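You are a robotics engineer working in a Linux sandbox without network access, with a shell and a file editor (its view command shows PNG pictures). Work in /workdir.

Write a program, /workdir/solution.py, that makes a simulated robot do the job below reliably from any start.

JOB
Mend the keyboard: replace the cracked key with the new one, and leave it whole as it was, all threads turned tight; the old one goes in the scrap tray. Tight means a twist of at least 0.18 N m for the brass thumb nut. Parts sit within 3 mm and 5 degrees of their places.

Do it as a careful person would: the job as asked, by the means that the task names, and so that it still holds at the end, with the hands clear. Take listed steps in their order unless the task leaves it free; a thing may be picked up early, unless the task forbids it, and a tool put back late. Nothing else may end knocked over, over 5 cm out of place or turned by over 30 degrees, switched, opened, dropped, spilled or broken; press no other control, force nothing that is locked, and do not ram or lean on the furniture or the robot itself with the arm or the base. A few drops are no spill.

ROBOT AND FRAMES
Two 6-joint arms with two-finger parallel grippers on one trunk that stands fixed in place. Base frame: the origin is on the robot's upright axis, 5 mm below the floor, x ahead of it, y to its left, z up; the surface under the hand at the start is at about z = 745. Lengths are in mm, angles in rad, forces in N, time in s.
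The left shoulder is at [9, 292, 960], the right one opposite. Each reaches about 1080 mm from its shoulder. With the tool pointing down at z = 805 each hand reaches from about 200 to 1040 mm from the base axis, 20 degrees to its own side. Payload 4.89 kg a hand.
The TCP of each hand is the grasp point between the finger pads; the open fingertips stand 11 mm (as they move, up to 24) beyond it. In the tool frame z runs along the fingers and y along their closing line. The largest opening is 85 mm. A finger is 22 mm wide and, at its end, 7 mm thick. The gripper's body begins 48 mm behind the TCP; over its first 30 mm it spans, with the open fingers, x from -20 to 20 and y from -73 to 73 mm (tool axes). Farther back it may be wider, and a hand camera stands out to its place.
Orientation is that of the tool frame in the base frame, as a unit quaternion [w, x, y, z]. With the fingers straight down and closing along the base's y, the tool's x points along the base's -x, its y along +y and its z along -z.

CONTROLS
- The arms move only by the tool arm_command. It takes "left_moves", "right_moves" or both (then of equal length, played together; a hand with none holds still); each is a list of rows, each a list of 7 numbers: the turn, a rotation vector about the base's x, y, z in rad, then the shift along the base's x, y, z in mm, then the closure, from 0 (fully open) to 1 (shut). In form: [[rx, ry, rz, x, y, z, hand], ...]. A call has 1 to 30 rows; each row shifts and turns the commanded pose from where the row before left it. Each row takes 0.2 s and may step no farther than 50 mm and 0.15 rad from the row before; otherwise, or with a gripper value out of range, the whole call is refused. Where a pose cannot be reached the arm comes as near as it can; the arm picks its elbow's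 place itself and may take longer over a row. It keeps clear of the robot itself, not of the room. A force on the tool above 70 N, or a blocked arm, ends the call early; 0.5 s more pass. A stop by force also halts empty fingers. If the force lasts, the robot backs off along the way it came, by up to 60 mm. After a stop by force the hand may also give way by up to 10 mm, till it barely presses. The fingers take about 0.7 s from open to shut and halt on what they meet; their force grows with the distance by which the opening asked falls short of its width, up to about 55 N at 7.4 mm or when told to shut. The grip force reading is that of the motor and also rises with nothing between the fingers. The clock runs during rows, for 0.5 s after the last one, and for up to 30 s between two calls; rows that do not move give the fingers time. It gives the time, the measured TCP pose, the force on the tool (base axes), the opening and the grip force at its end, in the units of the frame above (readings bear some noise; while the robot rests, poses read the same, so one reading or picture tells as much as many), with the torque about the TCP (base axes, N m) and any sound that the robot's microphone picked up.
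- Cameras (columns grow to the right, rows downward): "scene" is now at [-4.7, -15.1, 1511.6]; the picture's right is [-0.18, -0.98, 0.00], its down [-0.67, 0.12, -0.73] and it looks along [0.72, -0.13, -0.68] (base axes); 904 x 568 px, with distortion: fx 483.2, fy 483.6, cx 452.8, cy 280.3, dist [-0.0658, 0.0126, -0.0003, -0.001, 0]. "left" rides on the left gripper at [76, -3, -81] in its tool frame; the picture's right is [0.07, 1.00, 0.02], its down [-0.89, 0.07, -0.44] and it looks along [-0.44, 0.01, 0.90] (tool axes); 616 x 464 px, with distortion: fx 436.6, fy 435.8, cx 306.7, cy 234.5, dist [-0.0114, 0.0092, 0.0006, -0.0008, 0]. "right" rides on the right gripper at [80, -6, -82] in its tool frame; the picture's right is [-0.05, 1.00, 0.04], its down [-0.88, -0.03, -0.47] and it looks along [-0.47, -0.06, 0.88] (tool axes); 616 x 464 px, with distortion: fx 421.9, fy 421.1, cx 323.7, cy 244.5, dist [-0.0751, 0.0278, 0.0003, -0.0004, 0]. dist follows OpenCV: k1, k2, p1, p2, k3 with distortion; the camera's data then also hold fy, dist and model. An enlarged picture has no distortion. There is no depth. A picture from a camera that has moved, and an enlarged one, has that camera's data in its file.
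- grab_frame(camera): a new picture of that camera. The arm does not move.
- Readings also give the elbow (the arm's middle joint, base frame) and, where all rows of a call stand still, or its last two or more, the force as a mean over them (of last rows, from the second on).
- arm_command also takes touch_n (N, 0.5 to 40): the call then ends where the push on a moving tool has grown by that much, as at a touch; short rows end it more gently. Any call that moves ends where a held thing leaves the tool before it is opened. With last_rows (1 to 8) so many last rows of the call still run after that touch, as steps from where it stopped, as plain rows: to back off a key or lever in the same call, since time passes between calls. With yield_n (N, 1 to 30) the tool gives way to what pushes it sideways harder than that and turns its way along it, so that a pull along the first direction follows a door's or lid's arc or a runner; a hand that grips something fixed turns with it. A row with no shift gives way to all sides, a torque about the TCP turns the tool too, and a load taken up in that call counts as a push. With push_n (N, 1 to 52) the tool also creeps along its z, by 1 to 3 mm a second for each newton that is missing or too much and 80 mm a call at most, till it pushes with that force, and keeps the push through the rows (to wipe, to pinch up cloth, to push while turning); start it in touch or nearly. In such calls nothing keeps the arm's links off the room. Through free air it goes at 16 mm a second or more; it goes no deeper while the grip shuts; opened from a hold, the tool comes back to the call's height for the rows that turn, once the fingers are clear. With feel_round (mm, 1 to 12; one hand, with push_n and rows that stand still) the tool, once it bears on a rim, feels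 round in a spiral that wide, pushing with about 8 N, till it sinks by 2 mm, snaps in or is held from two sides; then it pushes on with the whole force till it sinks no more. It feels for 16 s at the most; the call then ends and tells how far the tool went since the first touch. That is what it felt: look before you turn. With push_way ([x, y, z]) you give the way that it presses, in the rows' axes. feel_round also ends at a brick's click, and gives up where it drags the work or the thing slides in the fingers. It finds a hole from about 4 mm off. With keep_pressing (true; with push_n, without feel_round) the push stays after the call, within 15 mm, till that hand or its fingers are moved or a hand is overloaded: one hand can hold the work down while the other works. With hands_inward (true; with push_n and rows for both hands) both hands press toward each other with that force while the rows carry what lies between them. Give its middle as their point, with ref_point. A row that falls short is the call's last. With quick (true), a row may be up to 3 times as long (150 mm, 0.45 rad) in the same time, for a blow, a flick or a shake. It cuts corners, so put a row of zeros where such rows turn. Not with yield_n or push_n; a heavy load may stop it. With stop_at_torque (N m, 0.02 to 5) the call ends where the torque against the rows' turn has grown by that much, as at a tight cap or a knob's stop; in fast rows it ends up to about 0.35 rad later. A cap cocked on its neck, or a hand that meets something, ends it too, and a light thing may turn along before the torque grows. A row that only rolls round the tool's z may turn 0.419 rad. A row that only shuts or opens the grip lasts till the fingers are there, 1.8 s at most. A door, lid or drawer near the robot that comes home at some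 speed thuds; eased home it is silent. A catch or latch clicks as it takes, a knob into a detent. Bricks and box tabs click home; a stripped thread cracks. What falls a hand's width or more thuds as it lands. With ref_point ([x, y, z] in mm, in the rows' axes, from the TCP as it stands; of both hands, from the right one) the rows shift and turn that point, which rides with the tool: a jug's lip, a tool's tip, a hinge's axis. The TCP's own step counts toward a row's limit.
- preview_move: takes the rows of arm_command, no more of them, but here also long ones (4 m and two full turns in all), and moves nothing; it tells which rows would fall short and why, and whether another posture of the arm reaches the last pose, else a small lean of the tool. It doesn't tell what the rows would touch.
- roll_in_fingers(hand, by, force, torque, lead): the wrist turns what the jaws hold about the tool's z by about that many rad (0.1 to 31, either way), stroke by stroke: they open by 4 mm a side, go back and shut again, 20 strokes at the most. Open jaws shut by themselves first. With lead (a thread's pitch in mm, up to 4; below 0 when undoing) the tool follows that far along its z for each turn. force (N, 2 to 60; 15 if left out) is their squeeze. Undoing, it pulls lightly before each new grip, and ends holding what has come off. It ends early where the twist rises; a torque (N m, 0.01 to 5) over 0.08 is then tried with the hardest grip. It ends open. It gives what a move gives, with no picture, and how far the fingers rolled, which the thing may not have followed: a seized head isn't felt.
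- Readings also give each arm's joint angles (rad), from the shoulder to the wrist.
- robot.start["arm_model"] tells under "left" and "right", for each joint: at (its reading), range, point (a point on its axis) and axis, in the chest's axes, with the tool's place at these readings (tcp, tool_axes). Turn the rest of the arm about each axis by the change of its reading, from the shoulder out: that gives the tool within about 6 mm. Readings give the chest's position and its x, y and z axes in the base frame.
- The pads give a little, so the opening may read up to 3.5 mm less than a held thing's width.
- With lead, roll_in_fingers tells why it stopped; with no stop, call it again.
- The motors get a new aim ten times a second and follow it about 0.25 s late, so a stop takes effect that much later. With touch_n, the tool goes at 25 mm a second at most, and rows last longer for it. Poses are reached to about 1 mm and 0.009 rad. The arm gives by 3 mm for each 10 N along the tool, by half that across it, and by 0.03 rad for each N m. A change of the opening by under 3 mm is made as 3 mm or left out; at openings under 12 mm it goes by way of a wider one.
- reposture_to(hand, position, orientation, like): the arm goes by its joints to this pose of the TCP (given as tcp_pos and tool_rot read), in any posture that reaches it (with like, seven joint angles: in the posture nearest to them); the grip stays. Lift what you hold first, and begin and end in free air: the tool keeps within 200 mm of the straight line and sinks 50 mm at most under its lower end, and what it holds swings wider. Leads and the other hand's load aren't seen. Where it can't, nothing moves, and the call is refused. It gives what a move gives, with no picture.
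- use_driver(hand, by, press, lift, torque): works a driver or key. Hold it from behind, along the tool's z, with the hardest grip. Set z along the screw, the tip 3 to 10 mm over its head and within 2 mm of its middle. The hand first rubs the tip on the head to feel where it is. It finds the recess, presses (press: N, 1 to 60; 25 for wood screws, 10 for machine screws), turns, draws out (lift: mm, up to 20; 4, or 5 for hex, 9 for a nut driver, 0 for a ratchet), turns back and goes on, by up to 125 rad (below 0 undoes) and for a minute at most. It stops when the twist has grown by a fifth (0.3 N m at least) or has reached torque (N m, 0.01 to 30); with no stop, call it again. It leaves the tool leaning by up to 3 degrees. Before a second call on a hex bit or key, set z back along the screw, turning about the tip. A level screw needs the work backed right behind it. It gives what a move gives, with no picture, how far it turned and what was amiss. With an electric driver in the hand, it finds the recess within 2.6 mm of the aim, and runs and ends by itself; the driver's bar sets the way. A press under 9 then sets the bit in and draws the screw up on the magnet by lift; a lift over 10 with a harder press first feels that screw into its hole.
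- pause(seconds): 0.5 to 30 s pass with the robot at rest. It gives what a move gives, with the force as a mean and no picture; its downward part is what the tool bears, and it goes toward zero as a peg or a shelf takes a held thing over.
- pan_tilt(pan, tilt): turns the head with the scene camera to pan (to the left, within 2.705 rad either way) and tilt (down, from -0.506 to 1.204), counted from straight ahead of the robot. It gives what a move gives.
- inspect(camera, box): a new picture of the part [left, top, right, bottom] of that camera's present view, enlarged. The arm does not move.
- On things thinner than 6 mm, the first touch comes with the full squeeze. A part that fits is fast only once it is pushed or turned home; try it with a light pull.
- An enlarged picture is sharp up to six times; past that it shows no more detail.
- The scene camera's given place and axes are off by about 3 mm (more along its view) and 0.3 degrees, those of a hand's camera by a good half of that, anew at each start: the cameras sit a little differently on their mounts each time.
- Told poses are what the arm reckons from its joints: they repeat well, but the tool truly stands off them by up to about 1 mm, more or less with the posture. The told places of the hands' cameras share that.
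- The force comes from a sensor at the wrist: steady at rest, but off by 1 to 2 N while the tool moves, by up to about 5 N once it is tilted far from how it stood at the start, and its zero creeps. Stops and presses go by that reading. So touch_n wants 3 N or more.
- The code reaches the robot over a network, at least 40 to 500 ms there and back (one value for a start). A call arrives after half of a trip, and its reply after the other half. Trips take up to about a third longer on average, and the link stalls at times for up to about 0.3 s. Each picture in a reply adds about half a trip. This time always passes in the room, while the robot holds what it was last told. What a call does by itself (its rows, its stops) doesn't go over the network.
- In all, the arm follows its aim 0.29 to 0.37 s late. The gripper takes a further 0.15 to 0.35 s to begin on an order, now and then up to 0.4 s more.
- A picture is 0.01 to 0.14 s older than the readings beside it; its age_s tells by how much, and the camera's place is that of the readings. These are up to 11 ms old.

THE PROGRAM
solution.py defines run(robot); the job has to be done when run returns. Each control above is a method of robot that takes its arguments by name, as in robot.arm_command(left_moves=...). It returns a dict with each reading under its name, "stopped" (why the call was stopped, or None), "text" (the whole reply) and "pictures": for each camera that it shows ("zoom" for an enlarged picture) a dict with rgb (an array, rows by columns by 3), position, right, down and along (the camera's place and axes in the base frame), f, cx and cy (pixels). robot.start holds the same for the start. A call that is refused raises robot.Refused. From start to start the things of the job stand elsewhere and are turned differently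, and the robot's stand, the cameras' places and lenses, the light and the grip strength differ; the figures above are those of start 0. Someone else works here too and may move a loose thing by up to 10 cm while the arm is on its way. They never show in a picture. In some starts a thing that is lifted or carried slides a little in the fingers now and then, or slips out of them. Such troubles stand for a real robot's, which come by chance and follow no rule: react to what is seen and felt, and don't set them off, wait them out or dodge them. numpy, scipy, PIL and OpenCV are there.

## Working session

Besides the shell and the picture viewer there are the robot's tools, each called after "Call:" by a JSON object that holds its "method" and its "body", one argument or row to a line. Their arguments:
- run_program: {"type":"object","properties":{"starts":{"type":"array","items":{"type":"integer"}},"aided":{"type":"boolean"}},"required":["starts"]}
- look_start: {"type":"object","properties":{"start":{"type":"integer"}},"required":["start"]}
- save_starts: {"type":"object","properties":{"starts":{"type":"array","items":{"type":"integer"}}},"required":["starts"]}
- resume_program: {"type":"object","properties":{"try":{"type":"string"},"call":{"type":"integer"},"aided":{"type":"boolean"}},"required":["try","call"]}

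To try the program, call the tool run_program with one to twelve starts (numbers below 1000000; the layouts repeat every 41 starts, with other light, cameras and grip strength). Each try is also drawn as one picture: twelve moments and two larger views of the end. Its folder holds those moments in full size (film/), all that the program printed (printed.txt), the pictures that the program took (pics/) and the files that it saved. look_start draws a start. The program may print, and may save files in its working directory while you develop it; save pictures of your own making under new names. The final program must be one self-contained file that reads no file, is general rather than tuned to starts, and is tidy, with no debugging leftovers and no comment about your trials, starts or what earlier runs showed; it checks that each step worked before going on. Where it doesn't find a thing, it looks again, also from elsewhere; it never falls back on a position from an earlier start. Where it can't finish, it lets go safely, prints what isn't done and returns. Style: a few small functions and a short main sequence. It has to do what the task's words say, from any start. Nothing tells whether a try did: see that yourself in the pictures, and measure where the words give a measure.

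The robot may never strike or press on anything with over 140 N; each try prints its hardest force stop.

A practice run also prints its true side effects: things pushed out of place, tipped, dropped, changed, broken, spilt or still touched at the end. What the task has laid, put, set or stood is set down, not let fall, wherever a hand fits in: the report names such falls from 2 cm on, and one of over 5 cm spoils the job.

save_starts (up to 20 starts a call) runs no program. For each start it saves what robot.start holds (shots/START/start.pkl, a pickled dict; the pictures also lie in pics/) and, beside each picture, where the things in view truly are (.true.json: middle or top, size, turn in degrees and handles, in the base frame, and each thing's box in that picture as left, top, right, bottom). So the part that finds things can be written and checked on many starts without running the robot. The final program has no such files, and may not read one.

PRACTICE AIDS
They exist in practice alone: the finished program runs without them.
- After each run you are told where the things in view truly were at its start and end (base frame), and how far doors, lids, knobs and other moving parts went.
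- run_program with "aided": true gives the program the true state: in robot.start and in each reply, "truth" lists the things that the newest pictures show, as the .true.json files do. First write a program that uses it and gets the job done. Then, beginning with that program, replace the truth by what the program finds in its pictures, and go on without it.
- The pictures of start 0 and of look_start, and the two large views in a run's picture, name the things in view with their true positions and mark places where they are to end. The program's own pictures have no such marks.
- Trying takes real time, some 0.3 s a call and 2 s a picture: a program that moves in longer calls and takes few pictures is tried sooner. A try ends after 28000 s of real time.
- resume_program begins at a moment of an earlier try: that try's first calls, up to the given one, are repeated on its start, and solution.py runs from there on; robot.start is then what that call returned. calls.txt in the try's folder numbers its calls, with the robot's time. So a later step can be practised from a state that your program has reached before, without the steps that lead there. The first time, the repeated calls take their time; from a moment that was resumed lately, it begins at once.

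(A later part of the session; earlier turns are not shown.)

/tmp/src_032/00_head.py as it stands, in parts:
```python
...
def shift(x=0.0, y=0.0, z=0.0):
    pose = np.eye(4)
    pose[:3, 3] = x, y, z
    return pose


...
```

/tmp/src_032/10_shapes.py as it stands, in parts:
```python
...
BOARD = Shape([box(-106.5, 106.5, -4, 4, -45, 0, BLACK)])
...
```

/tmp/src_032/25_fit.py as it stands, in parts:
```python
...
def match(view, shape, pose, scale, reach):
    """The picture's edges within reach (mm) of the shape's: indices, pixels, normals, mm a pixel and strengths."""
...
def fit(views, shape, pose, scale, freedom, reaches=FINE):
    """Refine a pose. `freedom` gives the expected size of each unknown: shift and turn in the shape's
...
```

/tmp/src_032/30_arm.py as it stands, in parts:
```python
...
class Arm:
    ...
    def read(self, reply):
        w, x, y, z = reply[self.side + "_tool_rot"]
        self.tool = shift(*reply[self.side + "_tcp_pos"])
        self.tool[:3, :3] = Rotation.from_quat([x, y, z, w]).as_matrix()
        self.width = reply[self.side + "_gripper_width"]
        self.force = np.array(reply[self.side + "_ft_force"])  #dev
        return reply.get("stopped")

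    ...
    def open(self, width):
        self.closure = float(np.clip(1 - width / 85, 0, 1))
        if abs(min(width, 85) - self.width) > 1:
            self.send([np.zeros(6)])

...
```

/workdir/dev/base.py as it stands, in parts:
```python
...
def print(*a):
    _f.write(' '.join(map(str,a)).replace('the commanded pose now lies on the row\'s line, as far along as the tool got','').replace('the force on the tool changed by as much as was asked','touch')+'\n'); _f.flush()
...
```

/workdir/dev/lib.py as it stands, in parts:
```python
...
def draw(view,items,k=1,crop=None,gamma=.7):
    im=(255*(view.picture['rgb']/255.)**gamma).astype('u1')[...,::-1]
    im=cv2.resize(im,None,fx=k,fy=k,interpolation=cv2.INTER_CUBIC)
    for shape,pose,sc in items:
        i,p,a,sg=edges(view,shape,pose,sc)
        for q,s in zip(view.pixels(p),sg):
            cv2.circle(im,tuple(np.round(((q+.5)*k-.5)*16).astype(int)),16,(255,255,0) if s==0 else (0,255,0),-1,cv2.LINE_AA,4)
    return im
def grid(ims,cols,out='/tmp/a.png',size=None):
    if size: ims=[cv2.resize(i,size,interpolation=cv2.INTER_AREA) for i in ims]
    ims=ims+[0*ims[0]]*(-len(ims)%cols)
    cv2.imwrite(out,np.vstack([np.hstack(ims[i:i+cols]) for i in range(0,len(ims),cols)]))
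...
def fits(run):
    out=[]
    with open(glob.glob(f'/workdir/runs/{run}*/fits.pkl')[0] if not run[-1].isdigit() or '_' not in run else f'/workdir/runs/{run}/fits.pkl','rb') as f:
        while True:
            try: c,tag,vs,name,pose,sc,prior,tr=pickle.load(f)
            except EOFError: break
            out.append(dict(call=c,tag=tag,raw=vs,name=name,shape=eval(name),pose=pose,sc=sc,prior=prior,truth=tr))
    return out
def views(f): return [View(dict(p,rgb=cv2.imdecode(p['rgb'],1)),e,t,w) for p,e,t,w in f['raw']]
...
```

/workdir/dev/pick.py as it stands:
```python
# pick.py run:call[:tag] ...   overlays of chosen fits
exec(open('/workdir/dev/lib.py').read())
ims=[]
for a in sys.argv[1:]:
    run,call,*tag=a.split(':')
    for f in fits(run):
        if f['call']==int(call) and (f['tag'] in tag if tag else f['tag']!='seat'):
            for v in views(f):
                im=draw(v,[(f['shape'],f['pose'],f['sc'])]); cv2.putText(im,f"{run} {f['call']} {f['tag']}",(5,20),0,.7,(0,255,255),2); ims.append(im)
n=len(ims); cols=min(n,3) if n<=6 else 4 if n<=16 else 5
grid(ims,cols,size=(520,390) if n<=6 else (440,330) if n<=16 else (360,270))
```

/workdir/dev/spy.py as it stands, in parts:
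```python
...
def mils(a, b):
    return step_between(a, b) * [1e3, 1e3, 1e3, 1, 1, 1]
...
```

Call:
{"method": "run_program", "body": {
  "starts": [21,62,65,63,300,301,302,303],
  "aided": true
}}

```text
start 21: the program ran to its end; ended at 1339 s after 243 calls; force stops 0; side effects: none; picture: runs/035_start21/film.png
truly, at the start (base frame, mm): c piano key middle [595.0, 252.0, 792.0], turned -96.0 degrees; c sharp piano key middle [619.0, 240.0, 793.0], turned -96.0 degrees; new key middle [552.0, 0.0, 775.0], turned 106.0 degrees; d sharp piano key middle [616.0, 213.0, 793.0], turned -96.0 degrees; e piano key middle [590.0, 207.0, 792.0], turned -96.0 degrees; f piano key middle [587.0, 184.0, 792.0], turned -96.0 degrees; f sharp piano key middle [611.0, 173.0, 793.0], turned -96.0 degrees; g piano key middle [585.0, 162.0, 792.0], turned -96.0 degrees; g sharp piano key middle [608.0, 147.0, 793.0], turned -96.0 degrees; a piano key middle [582.0, 139.0, 792.0], turned -96.0 degrees; a sharp piano key middle [605.0, 122.0, 793.0], turned -96.0 degrees; b piano key middle [580.0, 116.0, 792.0], turned -96.0 degrees; key stop rail middle [660.0, 176.0, 807.0], turned -96.0 degrees; name board middle [570.0, 186.0, 823.0], turned -96.0 degrees; brass thumb nut middle [671.0, 272.0, 819.0], turned -96.0 degrees; brass thumb nut middle [649.0, 80.0, 819.0], turned -96.0 degrees
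truly, at the end (base frame, mm): c piano key middle [595.0, 252.0, 792.0], turned -96.0 degrees; c sharp piano key middle [619.0, 240.0, 793.0], turned -96.0 degrees; new key middle [592.0, 229.0, 792.0], turned -97.0 degrees; d sharp piano key middle [616.0, 213.0, 793.0], turned -96.0 degrees; e piano key middle [590.0, 207.0, 792.0], turned -96.0 degrees; f piano key middle [587.0, 184.0, 792.0], turned -96.0 degrees; f sharp piano key middle [611.0, 173.0, 793.0], turned -96.0 degrees; g piano key middle [585.0, 162.0, 792.0], turned -96.0 degrees; g sharp piano key middle [608.0, 147.0, 793.0], turned -96.0 degrees; a piano key middle [582.0, 139.0, 792.0], turned -96.0 degrees; a sharp piano key middle [605.0, 122.0, 793.0], turned -96.0 degrees; b piano key middle [580.0, 116.0, 792.0], turned -96.0 degrees; key stop rail middle [659.0, 175.0, 807.0], turned -96.0 degrees; name board middle [569.0, 186.0, 823.0], turned -96.0 degrees; brass thumb nut middle [671.0, 272.0, 819.0], turned -160.0 degrees; brass thumb nut middle [649.0, 80.0, 819.0], turned -173.0 degrees
The keyboard is mended.

start 62: the program ran to its end; ended at 1431 s after 268 calls; force stops 0; side effects: none; picture: runs/035_start62/film.png
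truly, at the start (base frame, mm): c piano key middle [595.0, 252.0, 792.0], turned -96.0 degrees; c sharp piano key middle [619.0, 240.0, 793.0], turned -96.0 degrees; new key middle [552.0, 0.0, 775.0], turned 106.0 degrees; d sharp piano key middle [616.0, 213.0, 793.0], turned -96.0 degrees; e piano key middle [590.0, 207.0, 792.0], turned -96.0 degrees; f piano key middle [587.0, 184.0, 792.0], turned -96.0 degrees; f sharp piano key middle [611.0, 173.0, 793.0], turned -96.0 degrees; g piano key middle [585.0, 162.0, 792.0], turned -96.0 degrees; g sharp piano key middle [608.0, 147.0, 793.0], turned -96.0 degrees; a piano key middle [582.0, 139.0, 792.0], turned -96.0 degrees; a sharp piano key middle [605.0, 122.0, 793.0], turned -96.0 degrees; b piano key middle [580.0, 116.0, 792.0], turned -96.0 degrees; key stop rail middle [660.0, 176.0, 807.0], turned -96.0 degrees; name board middle [570.0, 186.0, 823.0], turned -96.0 degrees; brass thumb nut middle [671.0, 272.0, 819.0], turned -96.0 degrees; brass thumb nut middle [649.0, 80.0, 819.0], turned -96.0 degrees
truly, at the end (base frame, mm): c piano key middle [595.0, 252.0, 792.0], turned -96.0 degrees; c sharp piano key middle [619.0, 240.0, 793.0], turned -96.0 degrees; new key middle [593.0, 229.0, 792.0], turned -97.0 degrees; d sharp piano key middle [616.0, 213.0, 793.0], turned -96.0 degrees; e piano key middle [590.0, 207.0, 792.0], turned -96.0 degrees; f piano key middle [587.0, 184.0, 792.0], turned -96.0 degrees; f sharp piano key middle [611.0, 173.0, 793.0], turned -96.0 degrees; g piano key middle [585.0, 162.0, 792.0], turned -96.0 degrees; g sharp piano key middle [608.0, 147.0, 793.0], turned -96.0 degrees; a piano key middle [582.0, 139.0, 792.0], turned -96.0 degrees; a sharp piano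 key middle [605.0, 122.0, 793.0], turned -96.0 degrees; b piano key middle [580.0, 116.0, 792.0], turned -96.0 degrees; key stop rail middle [659.0, 175.0, 807.0], turned -96.0 degrees; name board middle [570.0, 185.0, 823.0], turned -97.0 degrees; brass thumb nut middle [671.0, 272.0, 819.0], turned -160.0 degrees; brass thumb nut middle [649.0, 80.0, 819.0], turned 177.0 degrees
The keyboard is mended.

start 65: the program ran to its end; ended at 1287 s after 252 calls; force stops 0; side effects: none; picture: runs/035_start65/film.png
truly, at the start (base frame, mm): c piano key middle [591.0, 240.0, 781.0], turned -100.0 degrees; c sharp piano key middle [616.0, 226.0, 782.0], turned -100.0 degrees; new key middle [567.0, 14.0, 752.0], turned 76.0 degrees; d sharp piano key middle [611.0, 197.0, 782.0], turned -100.0 degrees; e piano key middle [583.0, 192.0, 781.0], turned -100.0 degrees; f piano key middle [579.0, 168.0, 781.0], turned -100.0 degrees; f sharp piano key middle [604.0, 155.0, 782.0], turned -100.0 degrees; g piano key middle [575.0, 144.0, 781.0], turned -100.0 degrees; g sharp piano key middle [600.0, 128.0, 782.0], turned -100.0 degrees; a piano key middle [571.0, 121.0, 781.0], turned -100.0 degrees; a sharp piano key middle [595.0, 101.0, 782.0], turned -100.0 degrees; b piano key middle [567.0, 97.0, 781.0], turned -100.0 degrees; key stop rail middle [656.0, 155.0, 796.0], turned -100.0 degrees; name board middle [561.0, 171.0, 813.0], turned -100.0 degrees; brass thumb nut middle [673.0, 257.0, 810.0], turned -100.0 degrees; brass thumb nut middle [639.0, 54.0, 810.0], turned -100.0 degrees
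truly, at the end (base frame, mm): c piano key middle [591.0, 240.0, 781.0], turned -100.0 degrees; c sharp piano key middle [616.0, 226.0, 782.0], turned -99.0 degrees; new key middle [587.0, 216.0, 781.0], turned -99.0 degrees; d sharp piano key middle [611.0, 197.0, 782.0], turned -99.0 degrees; e piano key middle [583.0, 192.0, 781.0], turned -99.0 degrees; f piano key middle [579.0, 168.0, 781.0], turned -100.0 degrees; f sharp piano key middle [604.0, 155.0, 782.0], turned -100.0 degrees; g piano key middle [575.0, 144.0, 781.0], turned -100.0 degrees; g sharp piano key middle [600.0, 128.0, 782.0], turned -100.0 degrees; a piano key middle [571.0, 121.0, 781.0], turned -100.0 degrees; a sharp piano key middle [595.0, 101.0, 782.0], turned -100.0 degrees; b piano key middle [567.0, 97.0, 781.0], turned -100.0 degrees; key stop rail middle [655.0, 155.0, 796.0], turned -100.0 degrees; name board middle [561.0, 171.0, 813.0], turned -100.0 degrees; brass thumb nut middle [673.0, 257.0, 810.0], turned -171.0 degrees; brass thumb nut middle [639.0, 54.0, 810.0], turned 176.0 degrees
The keyboard is mended.

start 63: the program ran to its end; ended at 1348 s after 251 calls; force stops 0; side effects: none; picture: runs/035_start63/film.png
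truly, at the start (base frame, mm): c piano key middle [744.0, -227.0, 797.0], turned 84.0 degrees; c sharp piano key middle [717.0, -214.0, 797.0], turned 84.0 degrees; new key middle [681.0, 38.0, 777.0], turned 91.0 degrees; d sharp piano key middle [721.0, -184.0, 797.0], turned 84.0 degrees; e piano key middle [749.0, -177.0, 797.0], turned 84.0 degrees; f piano key middle [752.0, -152.0, 797.0], turned 84.0 degrees; f sharp piano key middle [726.0, -140.0, 797.0], turned 84.0 degrees; g piano key middle [755.0, -127.0, 797.0], turned 84.0 degrees; g sharp piano key middle [729.0, -112.0, 797.0], turned 84.0 degrees; a piano key middle [757.0, -102.0, 797.0], turned 84.0 degrees; a sharp piano key middle [732.0, -83.0, 797.0], turned 84.0 degrees; b piano key middle [760.0, -77.0, 797.0], turned 84.0 degrees; key stop rail middle [672.0, -143.0, 813.0], turned 84.0 degrees; name board middle [771.0, -154.0, 830.0], turned 84.0 degrees; brass thumb nut middle [660.0, -249.0, 826.0], turned 84.0 degrees; brass thumb nut middle [683.0, -37.0, 826.0], turned 84.0 degrees
truly, at the end (base frame, mm): c piano key middle [744.0, -227.0, 797.0], turned 84.0 degrees; c sharp piano key middle [718.0, -214.0, 797.0], turned 84.0 degrees; new key middle [746.0, -202.0, 797.0], turned 84.0 degrees; d sharp piano key middle [721.0, -184.0, 797.0], turned 84.0 degrees; e piano key middle [749.0, -177.0, 797.0], turned 84.0 degrees; f piano key middle [752.0, -152.0, 797.0], turned 84.0 degrees; f sharp piano key middle [726.0, -140.0, 797.0], turned 84.0 degrees; g piano key middle [755.0, -127.0, 797.0], turned 84.0 degrees; g sharp piano key middle [729.0, -112.0, 797.0], turned 84.0 degrees; a piano key middle [757.0, -102.0, 797.0], turned 84.0 degrees; a sharp piano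 key middle [732.0, -83.0, 797.0], turned 84.0 degrees; b piano key middle [760.0, -77.0, 797.0], turned 84.0 degrees; key stop rail middle [672.0, -142.0, 813.0], turned 84.0 degrees; name board middle [771.0, -154.0, 830.0], turned 84.0 degrees; brass thumb nut middle [660.0, -249.0, 826.0], turned -81.0 degrees; brass thumb nut middle [683.0, -37.0, 826.0], turned 95.0 degrees
The keyboard is mended.

start 300: the program ran to its end; ended at 1251 s after 260 calls; force stops 0; side effects: none; picture: runs/035_start300/film.png
truly, at the start (base frame, mm): c piano key middle [610.0, 246.0, 780.0], turned -79.0 degrees; c sharp piano key middle [637.0, 242.0, 780.0], turned -79.0 degrees; new key middle [645.0, -17.0, 762.0], turned 107.0 degrees; d sharp piano key middle [642.0, 215.0, 780.0], turned -79.0 degrees; e piano key middle [619.0, 201.0, 780.0], turned -79.0 degrees; f piano key middle [624.0, 178.0, 780.0], turned -79.0 degrees; f sharp piano key middle [650.0, 175.0, 780.0], turned -79.0 degrees; g piano key middle [628.0, 155.0, 780.0], turned -79.0 degrees; g sharp piano key middle [655.0, 149.0, 780.0], turned -79.0 degrees; a piano key middle [633.0, 132.0, 780.0], turned -79.0 degrees; a sharp piano key middle [660.0, 122.0, 780.0], turned -79.0 degrees; b piano key middle [637.0, 109.0, 780.0], turned -79.0 degrees; key stop rail middle [697.0, 192.0, 794.0], turned -79.0 degrees; name board middle [606.0, 174.0, 811.0], turned -79.0 degrees; brass thumb nut middle [678.0, 289.0, 807.0], turned -79.0 degrees; brass thumb nut middle [716.0, 95.0, 807.0], turned -79.0 degrees
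truly, at the end (base frame, mm): c piano key middle [610.0, 246.0, 780.0], turned -79.0 degrees; c sharp piano key middle [637.0, 242.0, 780.0], turned -79.0 degrees; new key middle [614.0, 223.0, 780.0], turned -79.0 degrees; d sharp piano key middle [642.0, 215.0, 780.0], turned -79.0 degrees; e piano key middle [619.0, 201.0, 780.0], turned -79.0 degrees; f piano key middle [624.0, 178.0, 780.0], turned -79.0 degrees; f sharp piano key middle [650.0, 175.0, 780.0], turned -79.0 degrees; g piano key middle [628.0, 155.0, 780.0], turned -79.0 degrees; g sharp piano key middle [655.0, 149.0, 780.0], turned -79.0 degrees; a piano key middle [633.0, 132.0, 780.0], turned -79.0 degrees; a sharp piano key middle [660.0, 122.0, 780.0], turned -79.0 degrees; b piano key middle [637.0, 109.0, 780.0], turned -79.0 degrees; key stop rail middle [696.0, 192.0, 794.0], turned -79.0 degrees; name board middle [605.0, 177.0, 820.0], turned -79.0 degrees; brass thumb nut middle [678.0, 289.0, 807.0], turned 148.0 degrees; brass thumb nut middle [716.0, 95.0, 807.0], turned -47.0 degrees
The keyboard is mended.

start 301: the program ran to its end; ended at 1322 s after 261 calls; force stops 0; side effects: none; picture: runs/035_start301/film.png
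truly, at the start (base frame, mm): c piano key middle [588.0, 249.0, 776.0], turned -102.0 degrees; c sharp piano key middle [611.0, 235.0, 777.0], turned -102.0 degrees; new key middle [513.0, -16.0, 759.0], turned 90.0 degrees; d sharp piano key middle [605.0, 207.0, 777.0], turned -102.0 degrees; e piano key middle [578.0, 204.0, 776.0], turned -102.0 degrees; f piano key middle [574.0, 181.0, 776.0], turned -102.0 degrees; f sharp piano key middle [597.0, 167.0, 777.0], turned -102.0 degrees; g piano key middle [569.0, 158.0, 776.0], turned -102.0 degrees; g sharp piano key middle [591.0, 141.0, 777.0], turned -102.0 degrees; a piano key middle [564.0, 135.0, 776.0], turned -102.0 degrees; a sharp piano key middle [586.0, 115.0, 777.0], turned -102.0 degrees; b piano key middle [559.0, 112.0, 776.0], turned -102.0 degrees; key stop rail middle [647.0, 165.0, 791.0], turned -102.0 degrees; name board middle [556.0, 184.0, 808.0], turned -102.0 degrees; brass thumb nut middle [667.0, 262.0, 804.0], turned -102.0 degrees; brass thumb nut middle [627.0, 68.0, 804.0], turned -102.0 degrees
truly, at the end (base frame, mm): c piano key middle [588.0, 249.0, 776.0], turned -102.0 degrees; c sharp piano key middle [611.0, 235.0, 777.0], turned -102.0 degrees; new key middle [584.0, 226.0, 776.0], turned -102.0 degrees; d sharp piano key middle [605.0, 207.0, 777.0], turned -102.0 degrees; e piano key middle [578.0, 204.0, 776.0], turned -102.0 degrees; f piano key middle [574.0, 181.0, 776.0], turned -102.0 degrees; f sharp piano key middle [597.0, 167.0, 777.0], turned -102.0 degrees; g piano key middle [569.0, 158.0, 776.0], turned -102.0 degrees; g sharp piano key middle [591.0, 141.0, 777.0], turned -102.0 degrees; a piano key middle [564.0, 135.0, 776.0], turned -102.0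 degrees; a sharp piano key middle [586.0, 115.0, 777.0], turned -102.0 degrees; b piano key middle [559.0, 112.0, 776.0], turned -102.0 degrees; key stop rail middle [647.0, 166.0, 791.0], turned -102.0 degrees; name board middle [555.0, 184.0, 808.0], turned -102.0 degrees; brass thumb nut middle [667.0, 262.0, 804.0], turned 121.0 degrees; brass thumb nut middle [627.0, 68.0, 804.0], turned 108.0 degrees
The keyboard is mended.

start 302: the program ran to its end; ended at 1405 s after 259 calls; force stops 0; side effects: none; picture: runs/035_start302/film.png
truly, at the start (base frame, mm): c piano key middle [808.0, -57.0, 782.0], turned 99.0 degrees; c sharp piano key middle [780.0, -51.0, 783.0], turned 99.0 degrees; new key middle [723.0, 195.0, 763.0], turned -79.0 degrees; d sharp piano key middle [775.0, -21.0, 783.0], turned 99.0 degrees; e piano key middle [801.0, -7.0, 782.0], turned 99.0 degrees; f piano key middle [797.0, 17.0, 782.0], turned 99.0 degrees; f sharp piano key middle [769.0, 22.0, 783.0], turned 99.0 degrees; g piano key middle [793.0, 42.0, 782.0], turned 99.0 degrees; g sharp piano key middle [765.0, 50.0, 783.0], turned 99.0 degrees; a piano key middle [790.0, 67.0, 782.0], turned 99.0 degrees; a sharp piano key middle [760.0, 78.0, 783.0], turned 99.0 degrees; b piano key middle [786.0, 91.0, 782.0], turned 99.0 degrees; key stop rail middle [718.0, 5.0, 798.0], turned 99.0 degrees; name board middle [816.0, 20.0, 815.0], turned 99.0 degrees; brass thumb nut middle [733.0, -100.0, 812.0], turned 99.0 degrees; brass thumb nut middle [702.0, 110.0, 812.0], turned 99.0 degrees
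truly, at the end (base frame, mm): c piano key middle [808.0, -57.0, 782.0], turned 99.0 degrees; c sharp piano key middle [780.0, -51.0, 783.0], turned 99.0 degrees; new key middle [805.0, -32.0, 782.0], turned 99.0 degrees; d sharp piano key middle [775.0, -21.0, 783.0], turned 99.0 degrees; e piano key middle [801.0, -7.0, 782.0], turned 99.0 degrees; f piano key middle [797.0, 17.0, 782.0], turned 99.0 degrees; f sharp piano key middle [769.0, 22.0, 783.0], turned 99.0 degrees; g piano key middle [793.0, 42.0, 782.0], turned 99.0 degrees; g sharp piano key middle [765.0, 50.0, 783.0], turned 99.0 degrees; a piano key middle [790.0, 67.0, 782.0], turned 99.0 degrees; a sharp piano key middle [760.0, 78.0, 783.0], turned 99.0 degrees; b piano key middle [786.0, 91.0, 782.0], turned 99.0 degrees; key stop rail middle [718.0, 5.0, 798.0], turned 99.0 degrees; name board middle [816.0, 21.0, 816.0], turned 98.0 degrees; brass thumb nut middle [733.0, -100.0, 812.0], turned -34.0 degrees; brass thumb nut middle [702.0, 110.0, 812.0], turned -69.0 degrees
The keyboard is mended.

start 303: the program ran to its end; ended at 1506 s after 278 calls; force stops 0; side effects: none; picture: runs/035_start303/film.png
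truly, at the start (base frame, mm): c piano key middle [858.0, -226.0, 785.0], turned 81.0 degrees; c sharp piano key middle [832.0, -212.0, 785.0], turned 81.0 degrees; new key middle [894.0, 2.0, 755.0], turned -101.0 degrees; d sharp piano key middle [837.0, -183.0, 785.0], turned 81.0 degrees; e piano key middle [865.0, -177.0, 785.0], turned 81.0 degrees; f piano key middle [869.0, -152.0, 785.0], turned 81.0 degrees; f sharp piano key middle [843.0, -139.0, 785.0], turned 81.0 degrees; g piano key middle [872.0, -128.0, 785.0], turned 81.0 degrees; g sharp piano key middle [847.0, -111.0, 785.0], turned 81.0 degrees; a piano key middle [876.0, -103.0, 785.0], turned 81.0 degrees; a sharp piano key middle [852.0, -83.0, 785.0], turned 81.0 degrees; b piano key middle [880.0, -78.0, 785.0], turned 81.0 degrees; key stop rail middle [789.0, -140.0, 801.0], turned 81.0 degrees; name board middle [888.0, -155.0, 818.0], turned 81.0 degrees; brass thumb nut middle [774.0, -245.0, 814.0], turned 81.0 degrees; brass thumb nut middle [805.0, -36.0, 814.0], turned 81.0 degrees
truly, at the end (base frame, mm): c piano key middle [858.0, -226.0, 785.0], turned 81.0 degrees; c sharp piano key middle [832.0, -212.0, 785.0], turned 81.0 degrees; new key middle [861.0, -201.0, 785.0], turned 81.0 degrees; d sharp piano key middle [837.0, -183.0, 785.0], turned 81.0 degrees; e piano key middle [865.0, -177.0, 785.0], turned 82.0 degrees; f piano key middle [869.0, -152.0, 785.0], turned 81.0 degrees; f sharp piano key middle [843.0, -139.0, 785.0], turned 81.0 degrees; g piano key middle [872.0, -128.0, 785.0], turned 81.0 degrees; g sharp piano key middle [847.0, -111.0, 785.0], turned 81.0 degrees; a piano key middle [876.0, -103.0, 785.0], turned 81.0 degrees; a sharp piano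 key middle [852.0, -83.0, 785.0], turned 81.0 degrees; b piano key middle [880.0, -78.0, 785.0], turned 81.0 degrees; key stop rail middle [790.0, -140.0, 801.0], turned 81.0 degrees; name board middle [888.0, -155.0, 818.0], turned 81.0 degrees; brass thumb nut middle [774.0, -245.0, 814.0], turned 120.0 degrees; brass thumb nut middle [805.0, -36.0, 814.0], turned -67.0 degrees
The keyboard is mended.
```

```bash
cd /workdir && tail -42 runs/035_start300/log.txt | cut -c1-190; for r in runs/035_*; do echo $r; grep -E 'TROUBLE' $r/log.txt | cut -c1-120; done; c=$(grep 'confirm.*name board' runs/035_start300/log.txt | tail -2 | awk '{print "035_start300:"$1}'); python3 dev/pick.py $c
```

```text
 203   969 look [0.  0.  0.9 0.4 0.4 0. ] [ 0.5 -0.3  0. ]
 203   969 confirm 2 thumb nut 0.530 moved [-0.   0.  -0.   0.   0.1  0.1] ERR [ 0.  -0.1  0.5] tilt 0
 204   976 lower -1.100 [ 0.6  0.9 -0.6] 32.300
 205   978 grip thumb nut 23.700 23.934
 207   988 travel left [715.8  94.7 851.1] lift 0 miss [ 0.2 -2.   1.  -0.1 -0.1  0.1] None
 209   988 look [ 0.   0.  -0.1 -0.8 -0.1  0.3] [-0.8 -0.1  0. ]
 209   988 confirm 2 thumb nut 0.460 moved [-0.3  8.3 -0.  -0.6  0.2  0. ] ERR [-0.3 -0.1  0.4] tilt 0
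 210   990 aligned [ 0.1  1.1  1.1  0.3 -0.2 25.8] 
 211   994 lower 9.600 [0.8 0.6 0. ] 23.700
 214  1065 roll None [717.4, 95.1, 829.9] 35.500 {'fingers rolled': 18.85}
 215  1138 roll the twist at the wrist rose to the torque asked for [716.8, 94.4, 829.3] 35.500 {'fingers rolled': 14.696}
 219  1142 look [ 0.   0.   0.8 -0.3 -0.3 -0.3] [-0.2  0.4  0. ]
 219  1142 confirm 2 thumb nut 0.500 moved [-3.1  9.1  0.3 -0.2  0.8  0.1] ERR [-0.   0.5  0.3] tilt 0
 219  1142 mounted thumb nut [-3.1  9.1 -0.5  0.1  1.1  0.3]
 219  1142 == bring name board left lean [-0. -0.  0.] to [ -0.  -93.2  38.9]
 220  1146 travel left [459.2 497.3 868.2] lift 0 miss [-2.9 -0.   3.5  0.8 -0.1  0.1] None
 223  1148 look [ 0.  0.  0. -0. -0.  0.] [0. 0. 0.]
 223  1148 confirm 2 name board 0.100 moved [0.  0.  1.  0.6 0.3 3.1] ERR [0.4 0.5 1.9] tilt 0
 223  1148 confirm 1 name board 0.830 moved [ 0.   0.   1.   0.2 -0.  -0.2] ERR [-0.   0.2 -1.4] tilt 0
 225  1156 lower 0.400 [ 0.4  0.9 -0.5] 15.700
 226  1158 grip name board 8.000 7.978
 228  1168 travel left [605.2 174.3 870. ] lift 0 miss [-3.1  2.5  2.1 -0.6 -1.1  0.2] None
 230  1168 look [ 0.   0.   4.4  0.  -0.   0.5] [ 0.  -0.5  0. ]
 230  1168 confirm 2 name board 0.330 moved [-0.2  4.3 -1.3  2.6 -0.3 -4. ] ERR [ 2.5  0.3 -6.1] tilt 0
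 231  1171 aligned [ 1.9 -4.9 -3.6  0.4  0.1 37.8] 
 232  1174 lower 16.800 [ 0.4  0.8 -0.9] 8.000
 235  1184 lower 14.900 [0.9 0.  0.7] 8.000
 238  1194 lower 15.100 [1.1 0.3 0. ] 8.000
 241  1204 lower 14.000 [1.2 1.1 1.8] 8.000
 242  1206 travel left [605.  176.9 874. ] lift 0 miss [-17.1   0.4   0.8   0.7   0.9  -0.1] None
 244  1206 look [0.  0.  4.3 0.1 0.  0.5] [ 0.2  1.1 -0. ]
 244  1206 confirm 2 name board 0.280 moved [  0.1 -20.6  -0.8  -0.    0.1   1.5] ERR [ 2.7  0.6 -3.9] tilt 0
 245  1208 aligned [ 2.4 -2.7  0.  -0.5 -0.5 37.6] 
 246  1212 lower 15.300 [ 2.9  0.8 -1.7] 8.000
 249  1222 lower 12.800 [2.1 1.5 0.4] 8.000
 252  1232 lower 12.000 [1.8 1.5 0.7] 8.000
 255  1242 lower 11.000 [1.5 1.  0.4] 8.000
 259  1246 look [ 0.   0.   3.9 -0.   0.2  0.6] [ 0.  -0.5  0. ]
 259  1246 confirm 2 name board 0.470 moved [28.8 -1.1 -5.1 -0.4  0.7  3.2] ERR [ 2.3  0.9 -6. ] tilt 5
 259  1246 mounted name board [28.8 -1.1 -9.  -0.4  0.5  2.7]
 260  1251 travel left [ 430.1  469.9 1200. ] lift 0 miss [ 8.   2.  -2.  -0.7  0.5 -0.4] None
 260  1251 END cpu 40.874
runs/035_start21
runs/035_start300
runs/035_start301
 121   658 !! TROUBLE the cracked key slipped out of the fingers
runs/035_start302
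 165   849 !! TROUBLE the stop rail is not where it was
 171   860 !! TROUBLE the stop rail is not where it was
runs/035_start303
 156   828 !! TROUBLE the fingers met something over the new key
runs/035_start62
runs/035_start63
runs/035_start65
```

View /tmp/a.png

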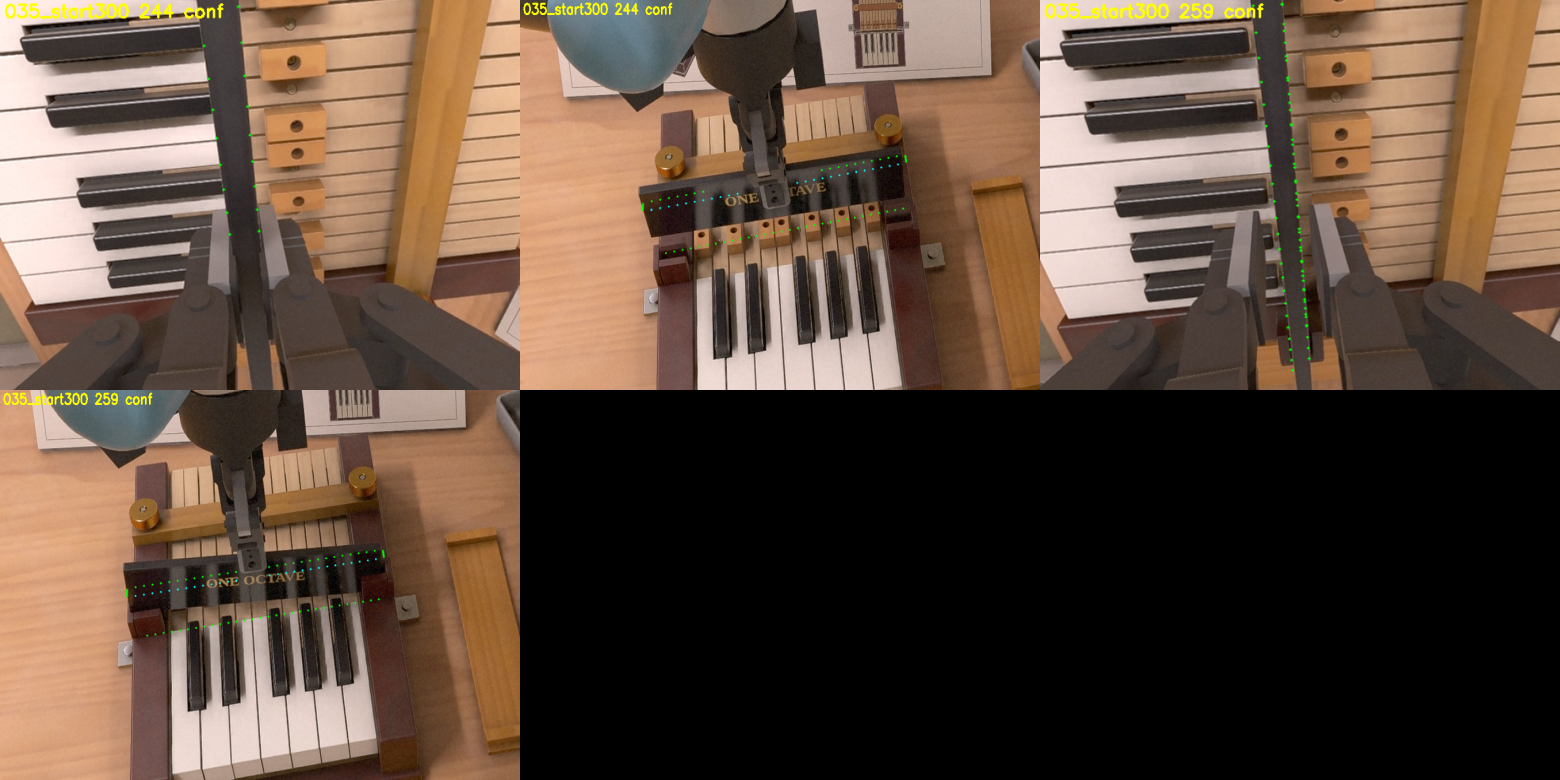

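```bash
cd /workdir && cat > /tmp/t2.py <<'E'
exec(open('/workdir/dev/lib.py').read())
ims=[]
F=fits('035_start300')
for f in F:
    if f['call']==230 and f['tag']=='conf':
        for p in f['prior'],f['pose']:
            ims.append(draw(views(f)[1],[(f['shape'],p,f['sc'])],k=2))
        vs=views(f)
        for s in product((0,-4,4),[0],(4,0,-4)):
            p,_,q=fit(vs,BOARD,f['prior']@shift(*s),f['sc'],[2, 0.7, 3, 0.003, 0.05, 0.005]); print(s,round(q,2),mils(np.eye(4),inv(f['prior'])@p))
        for v in vs:
            i,px,n,g,w=match(v,BOARD,f['prior']@shift(z=1.5),f['sc'],2); al=BOARD.tangents[i,0]**2>.5
            print(al.sum(),w[al].mean(),(~al).sum(),w[~al].round(1),BOARD.points[i][~al].round().tolist())
    if f['call']==223 and f['tag']=='conf' and len(f['raw'])>1:
        for v in views(f): ims.append(draw(v,[(f['shape'],f['prior'],f['sc'])],k=2))
grid(ims,2,size=(840,560))
E
python3 /tmp/t2.py
```

```text
(0, 0, 4) 0.24 [  0.   -17.15   0.75  -0.76   0.14   2.64]
(0, 0, 0) 0.32 [ -0.16 -12.79  -1.9   -0.79  -0.28  -2.44]
(0, 0, -4) 0.31 [-0.39  3.6  -2.1  -0.79 -0.31 -4.04]
(-4, 0, 4) 0.23 [ -0.01 -19.19   0.64  -0.83   0.12   2.49]
(-4, 0, 0) 0.27 [-0.03 30.58 -1.2  -0.81 -0.15 -1.56]
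(-4, 0, -4) 0.3 [-0.14 -9.3  -1.8  -0.96 -0.28 -2.78]
(4, 0, 4) 0.27 [ 0.05 -2.38  0.3   2.57  0.28  4.09]
(4, 0, 0) 0.34 [  0.2  -29.62  -0.45   2.02  -0.23  -1.03]
(4, 0, -4) 0.34 [ 0.03  4.61 -1.16  2.5  -0.31 -4.14]
16 0.9893711 0 [] []
66 0.203124 12 [1.  1.  1.  1.  1.  1.  1.  0.  0.1 0.3 0.2 0.1] [[106.0, -3.0, 0.0], [106.0, -2.0, 0.0], [106.0, -1.0, 0.0], [106.0, 1.0, 0.0], [106.0, 2.0, 0.0], [106.0, 3.0, 0.0], [-106.0, 3.0, 0.0], [-106.0, 2.0, 0.0], [-106.0, 1.0, 0.0], [-106.0, -1.0, 0.0], [-106.0, -2.0, 0.0], [-106.0, -3.0, 0.0]]
```

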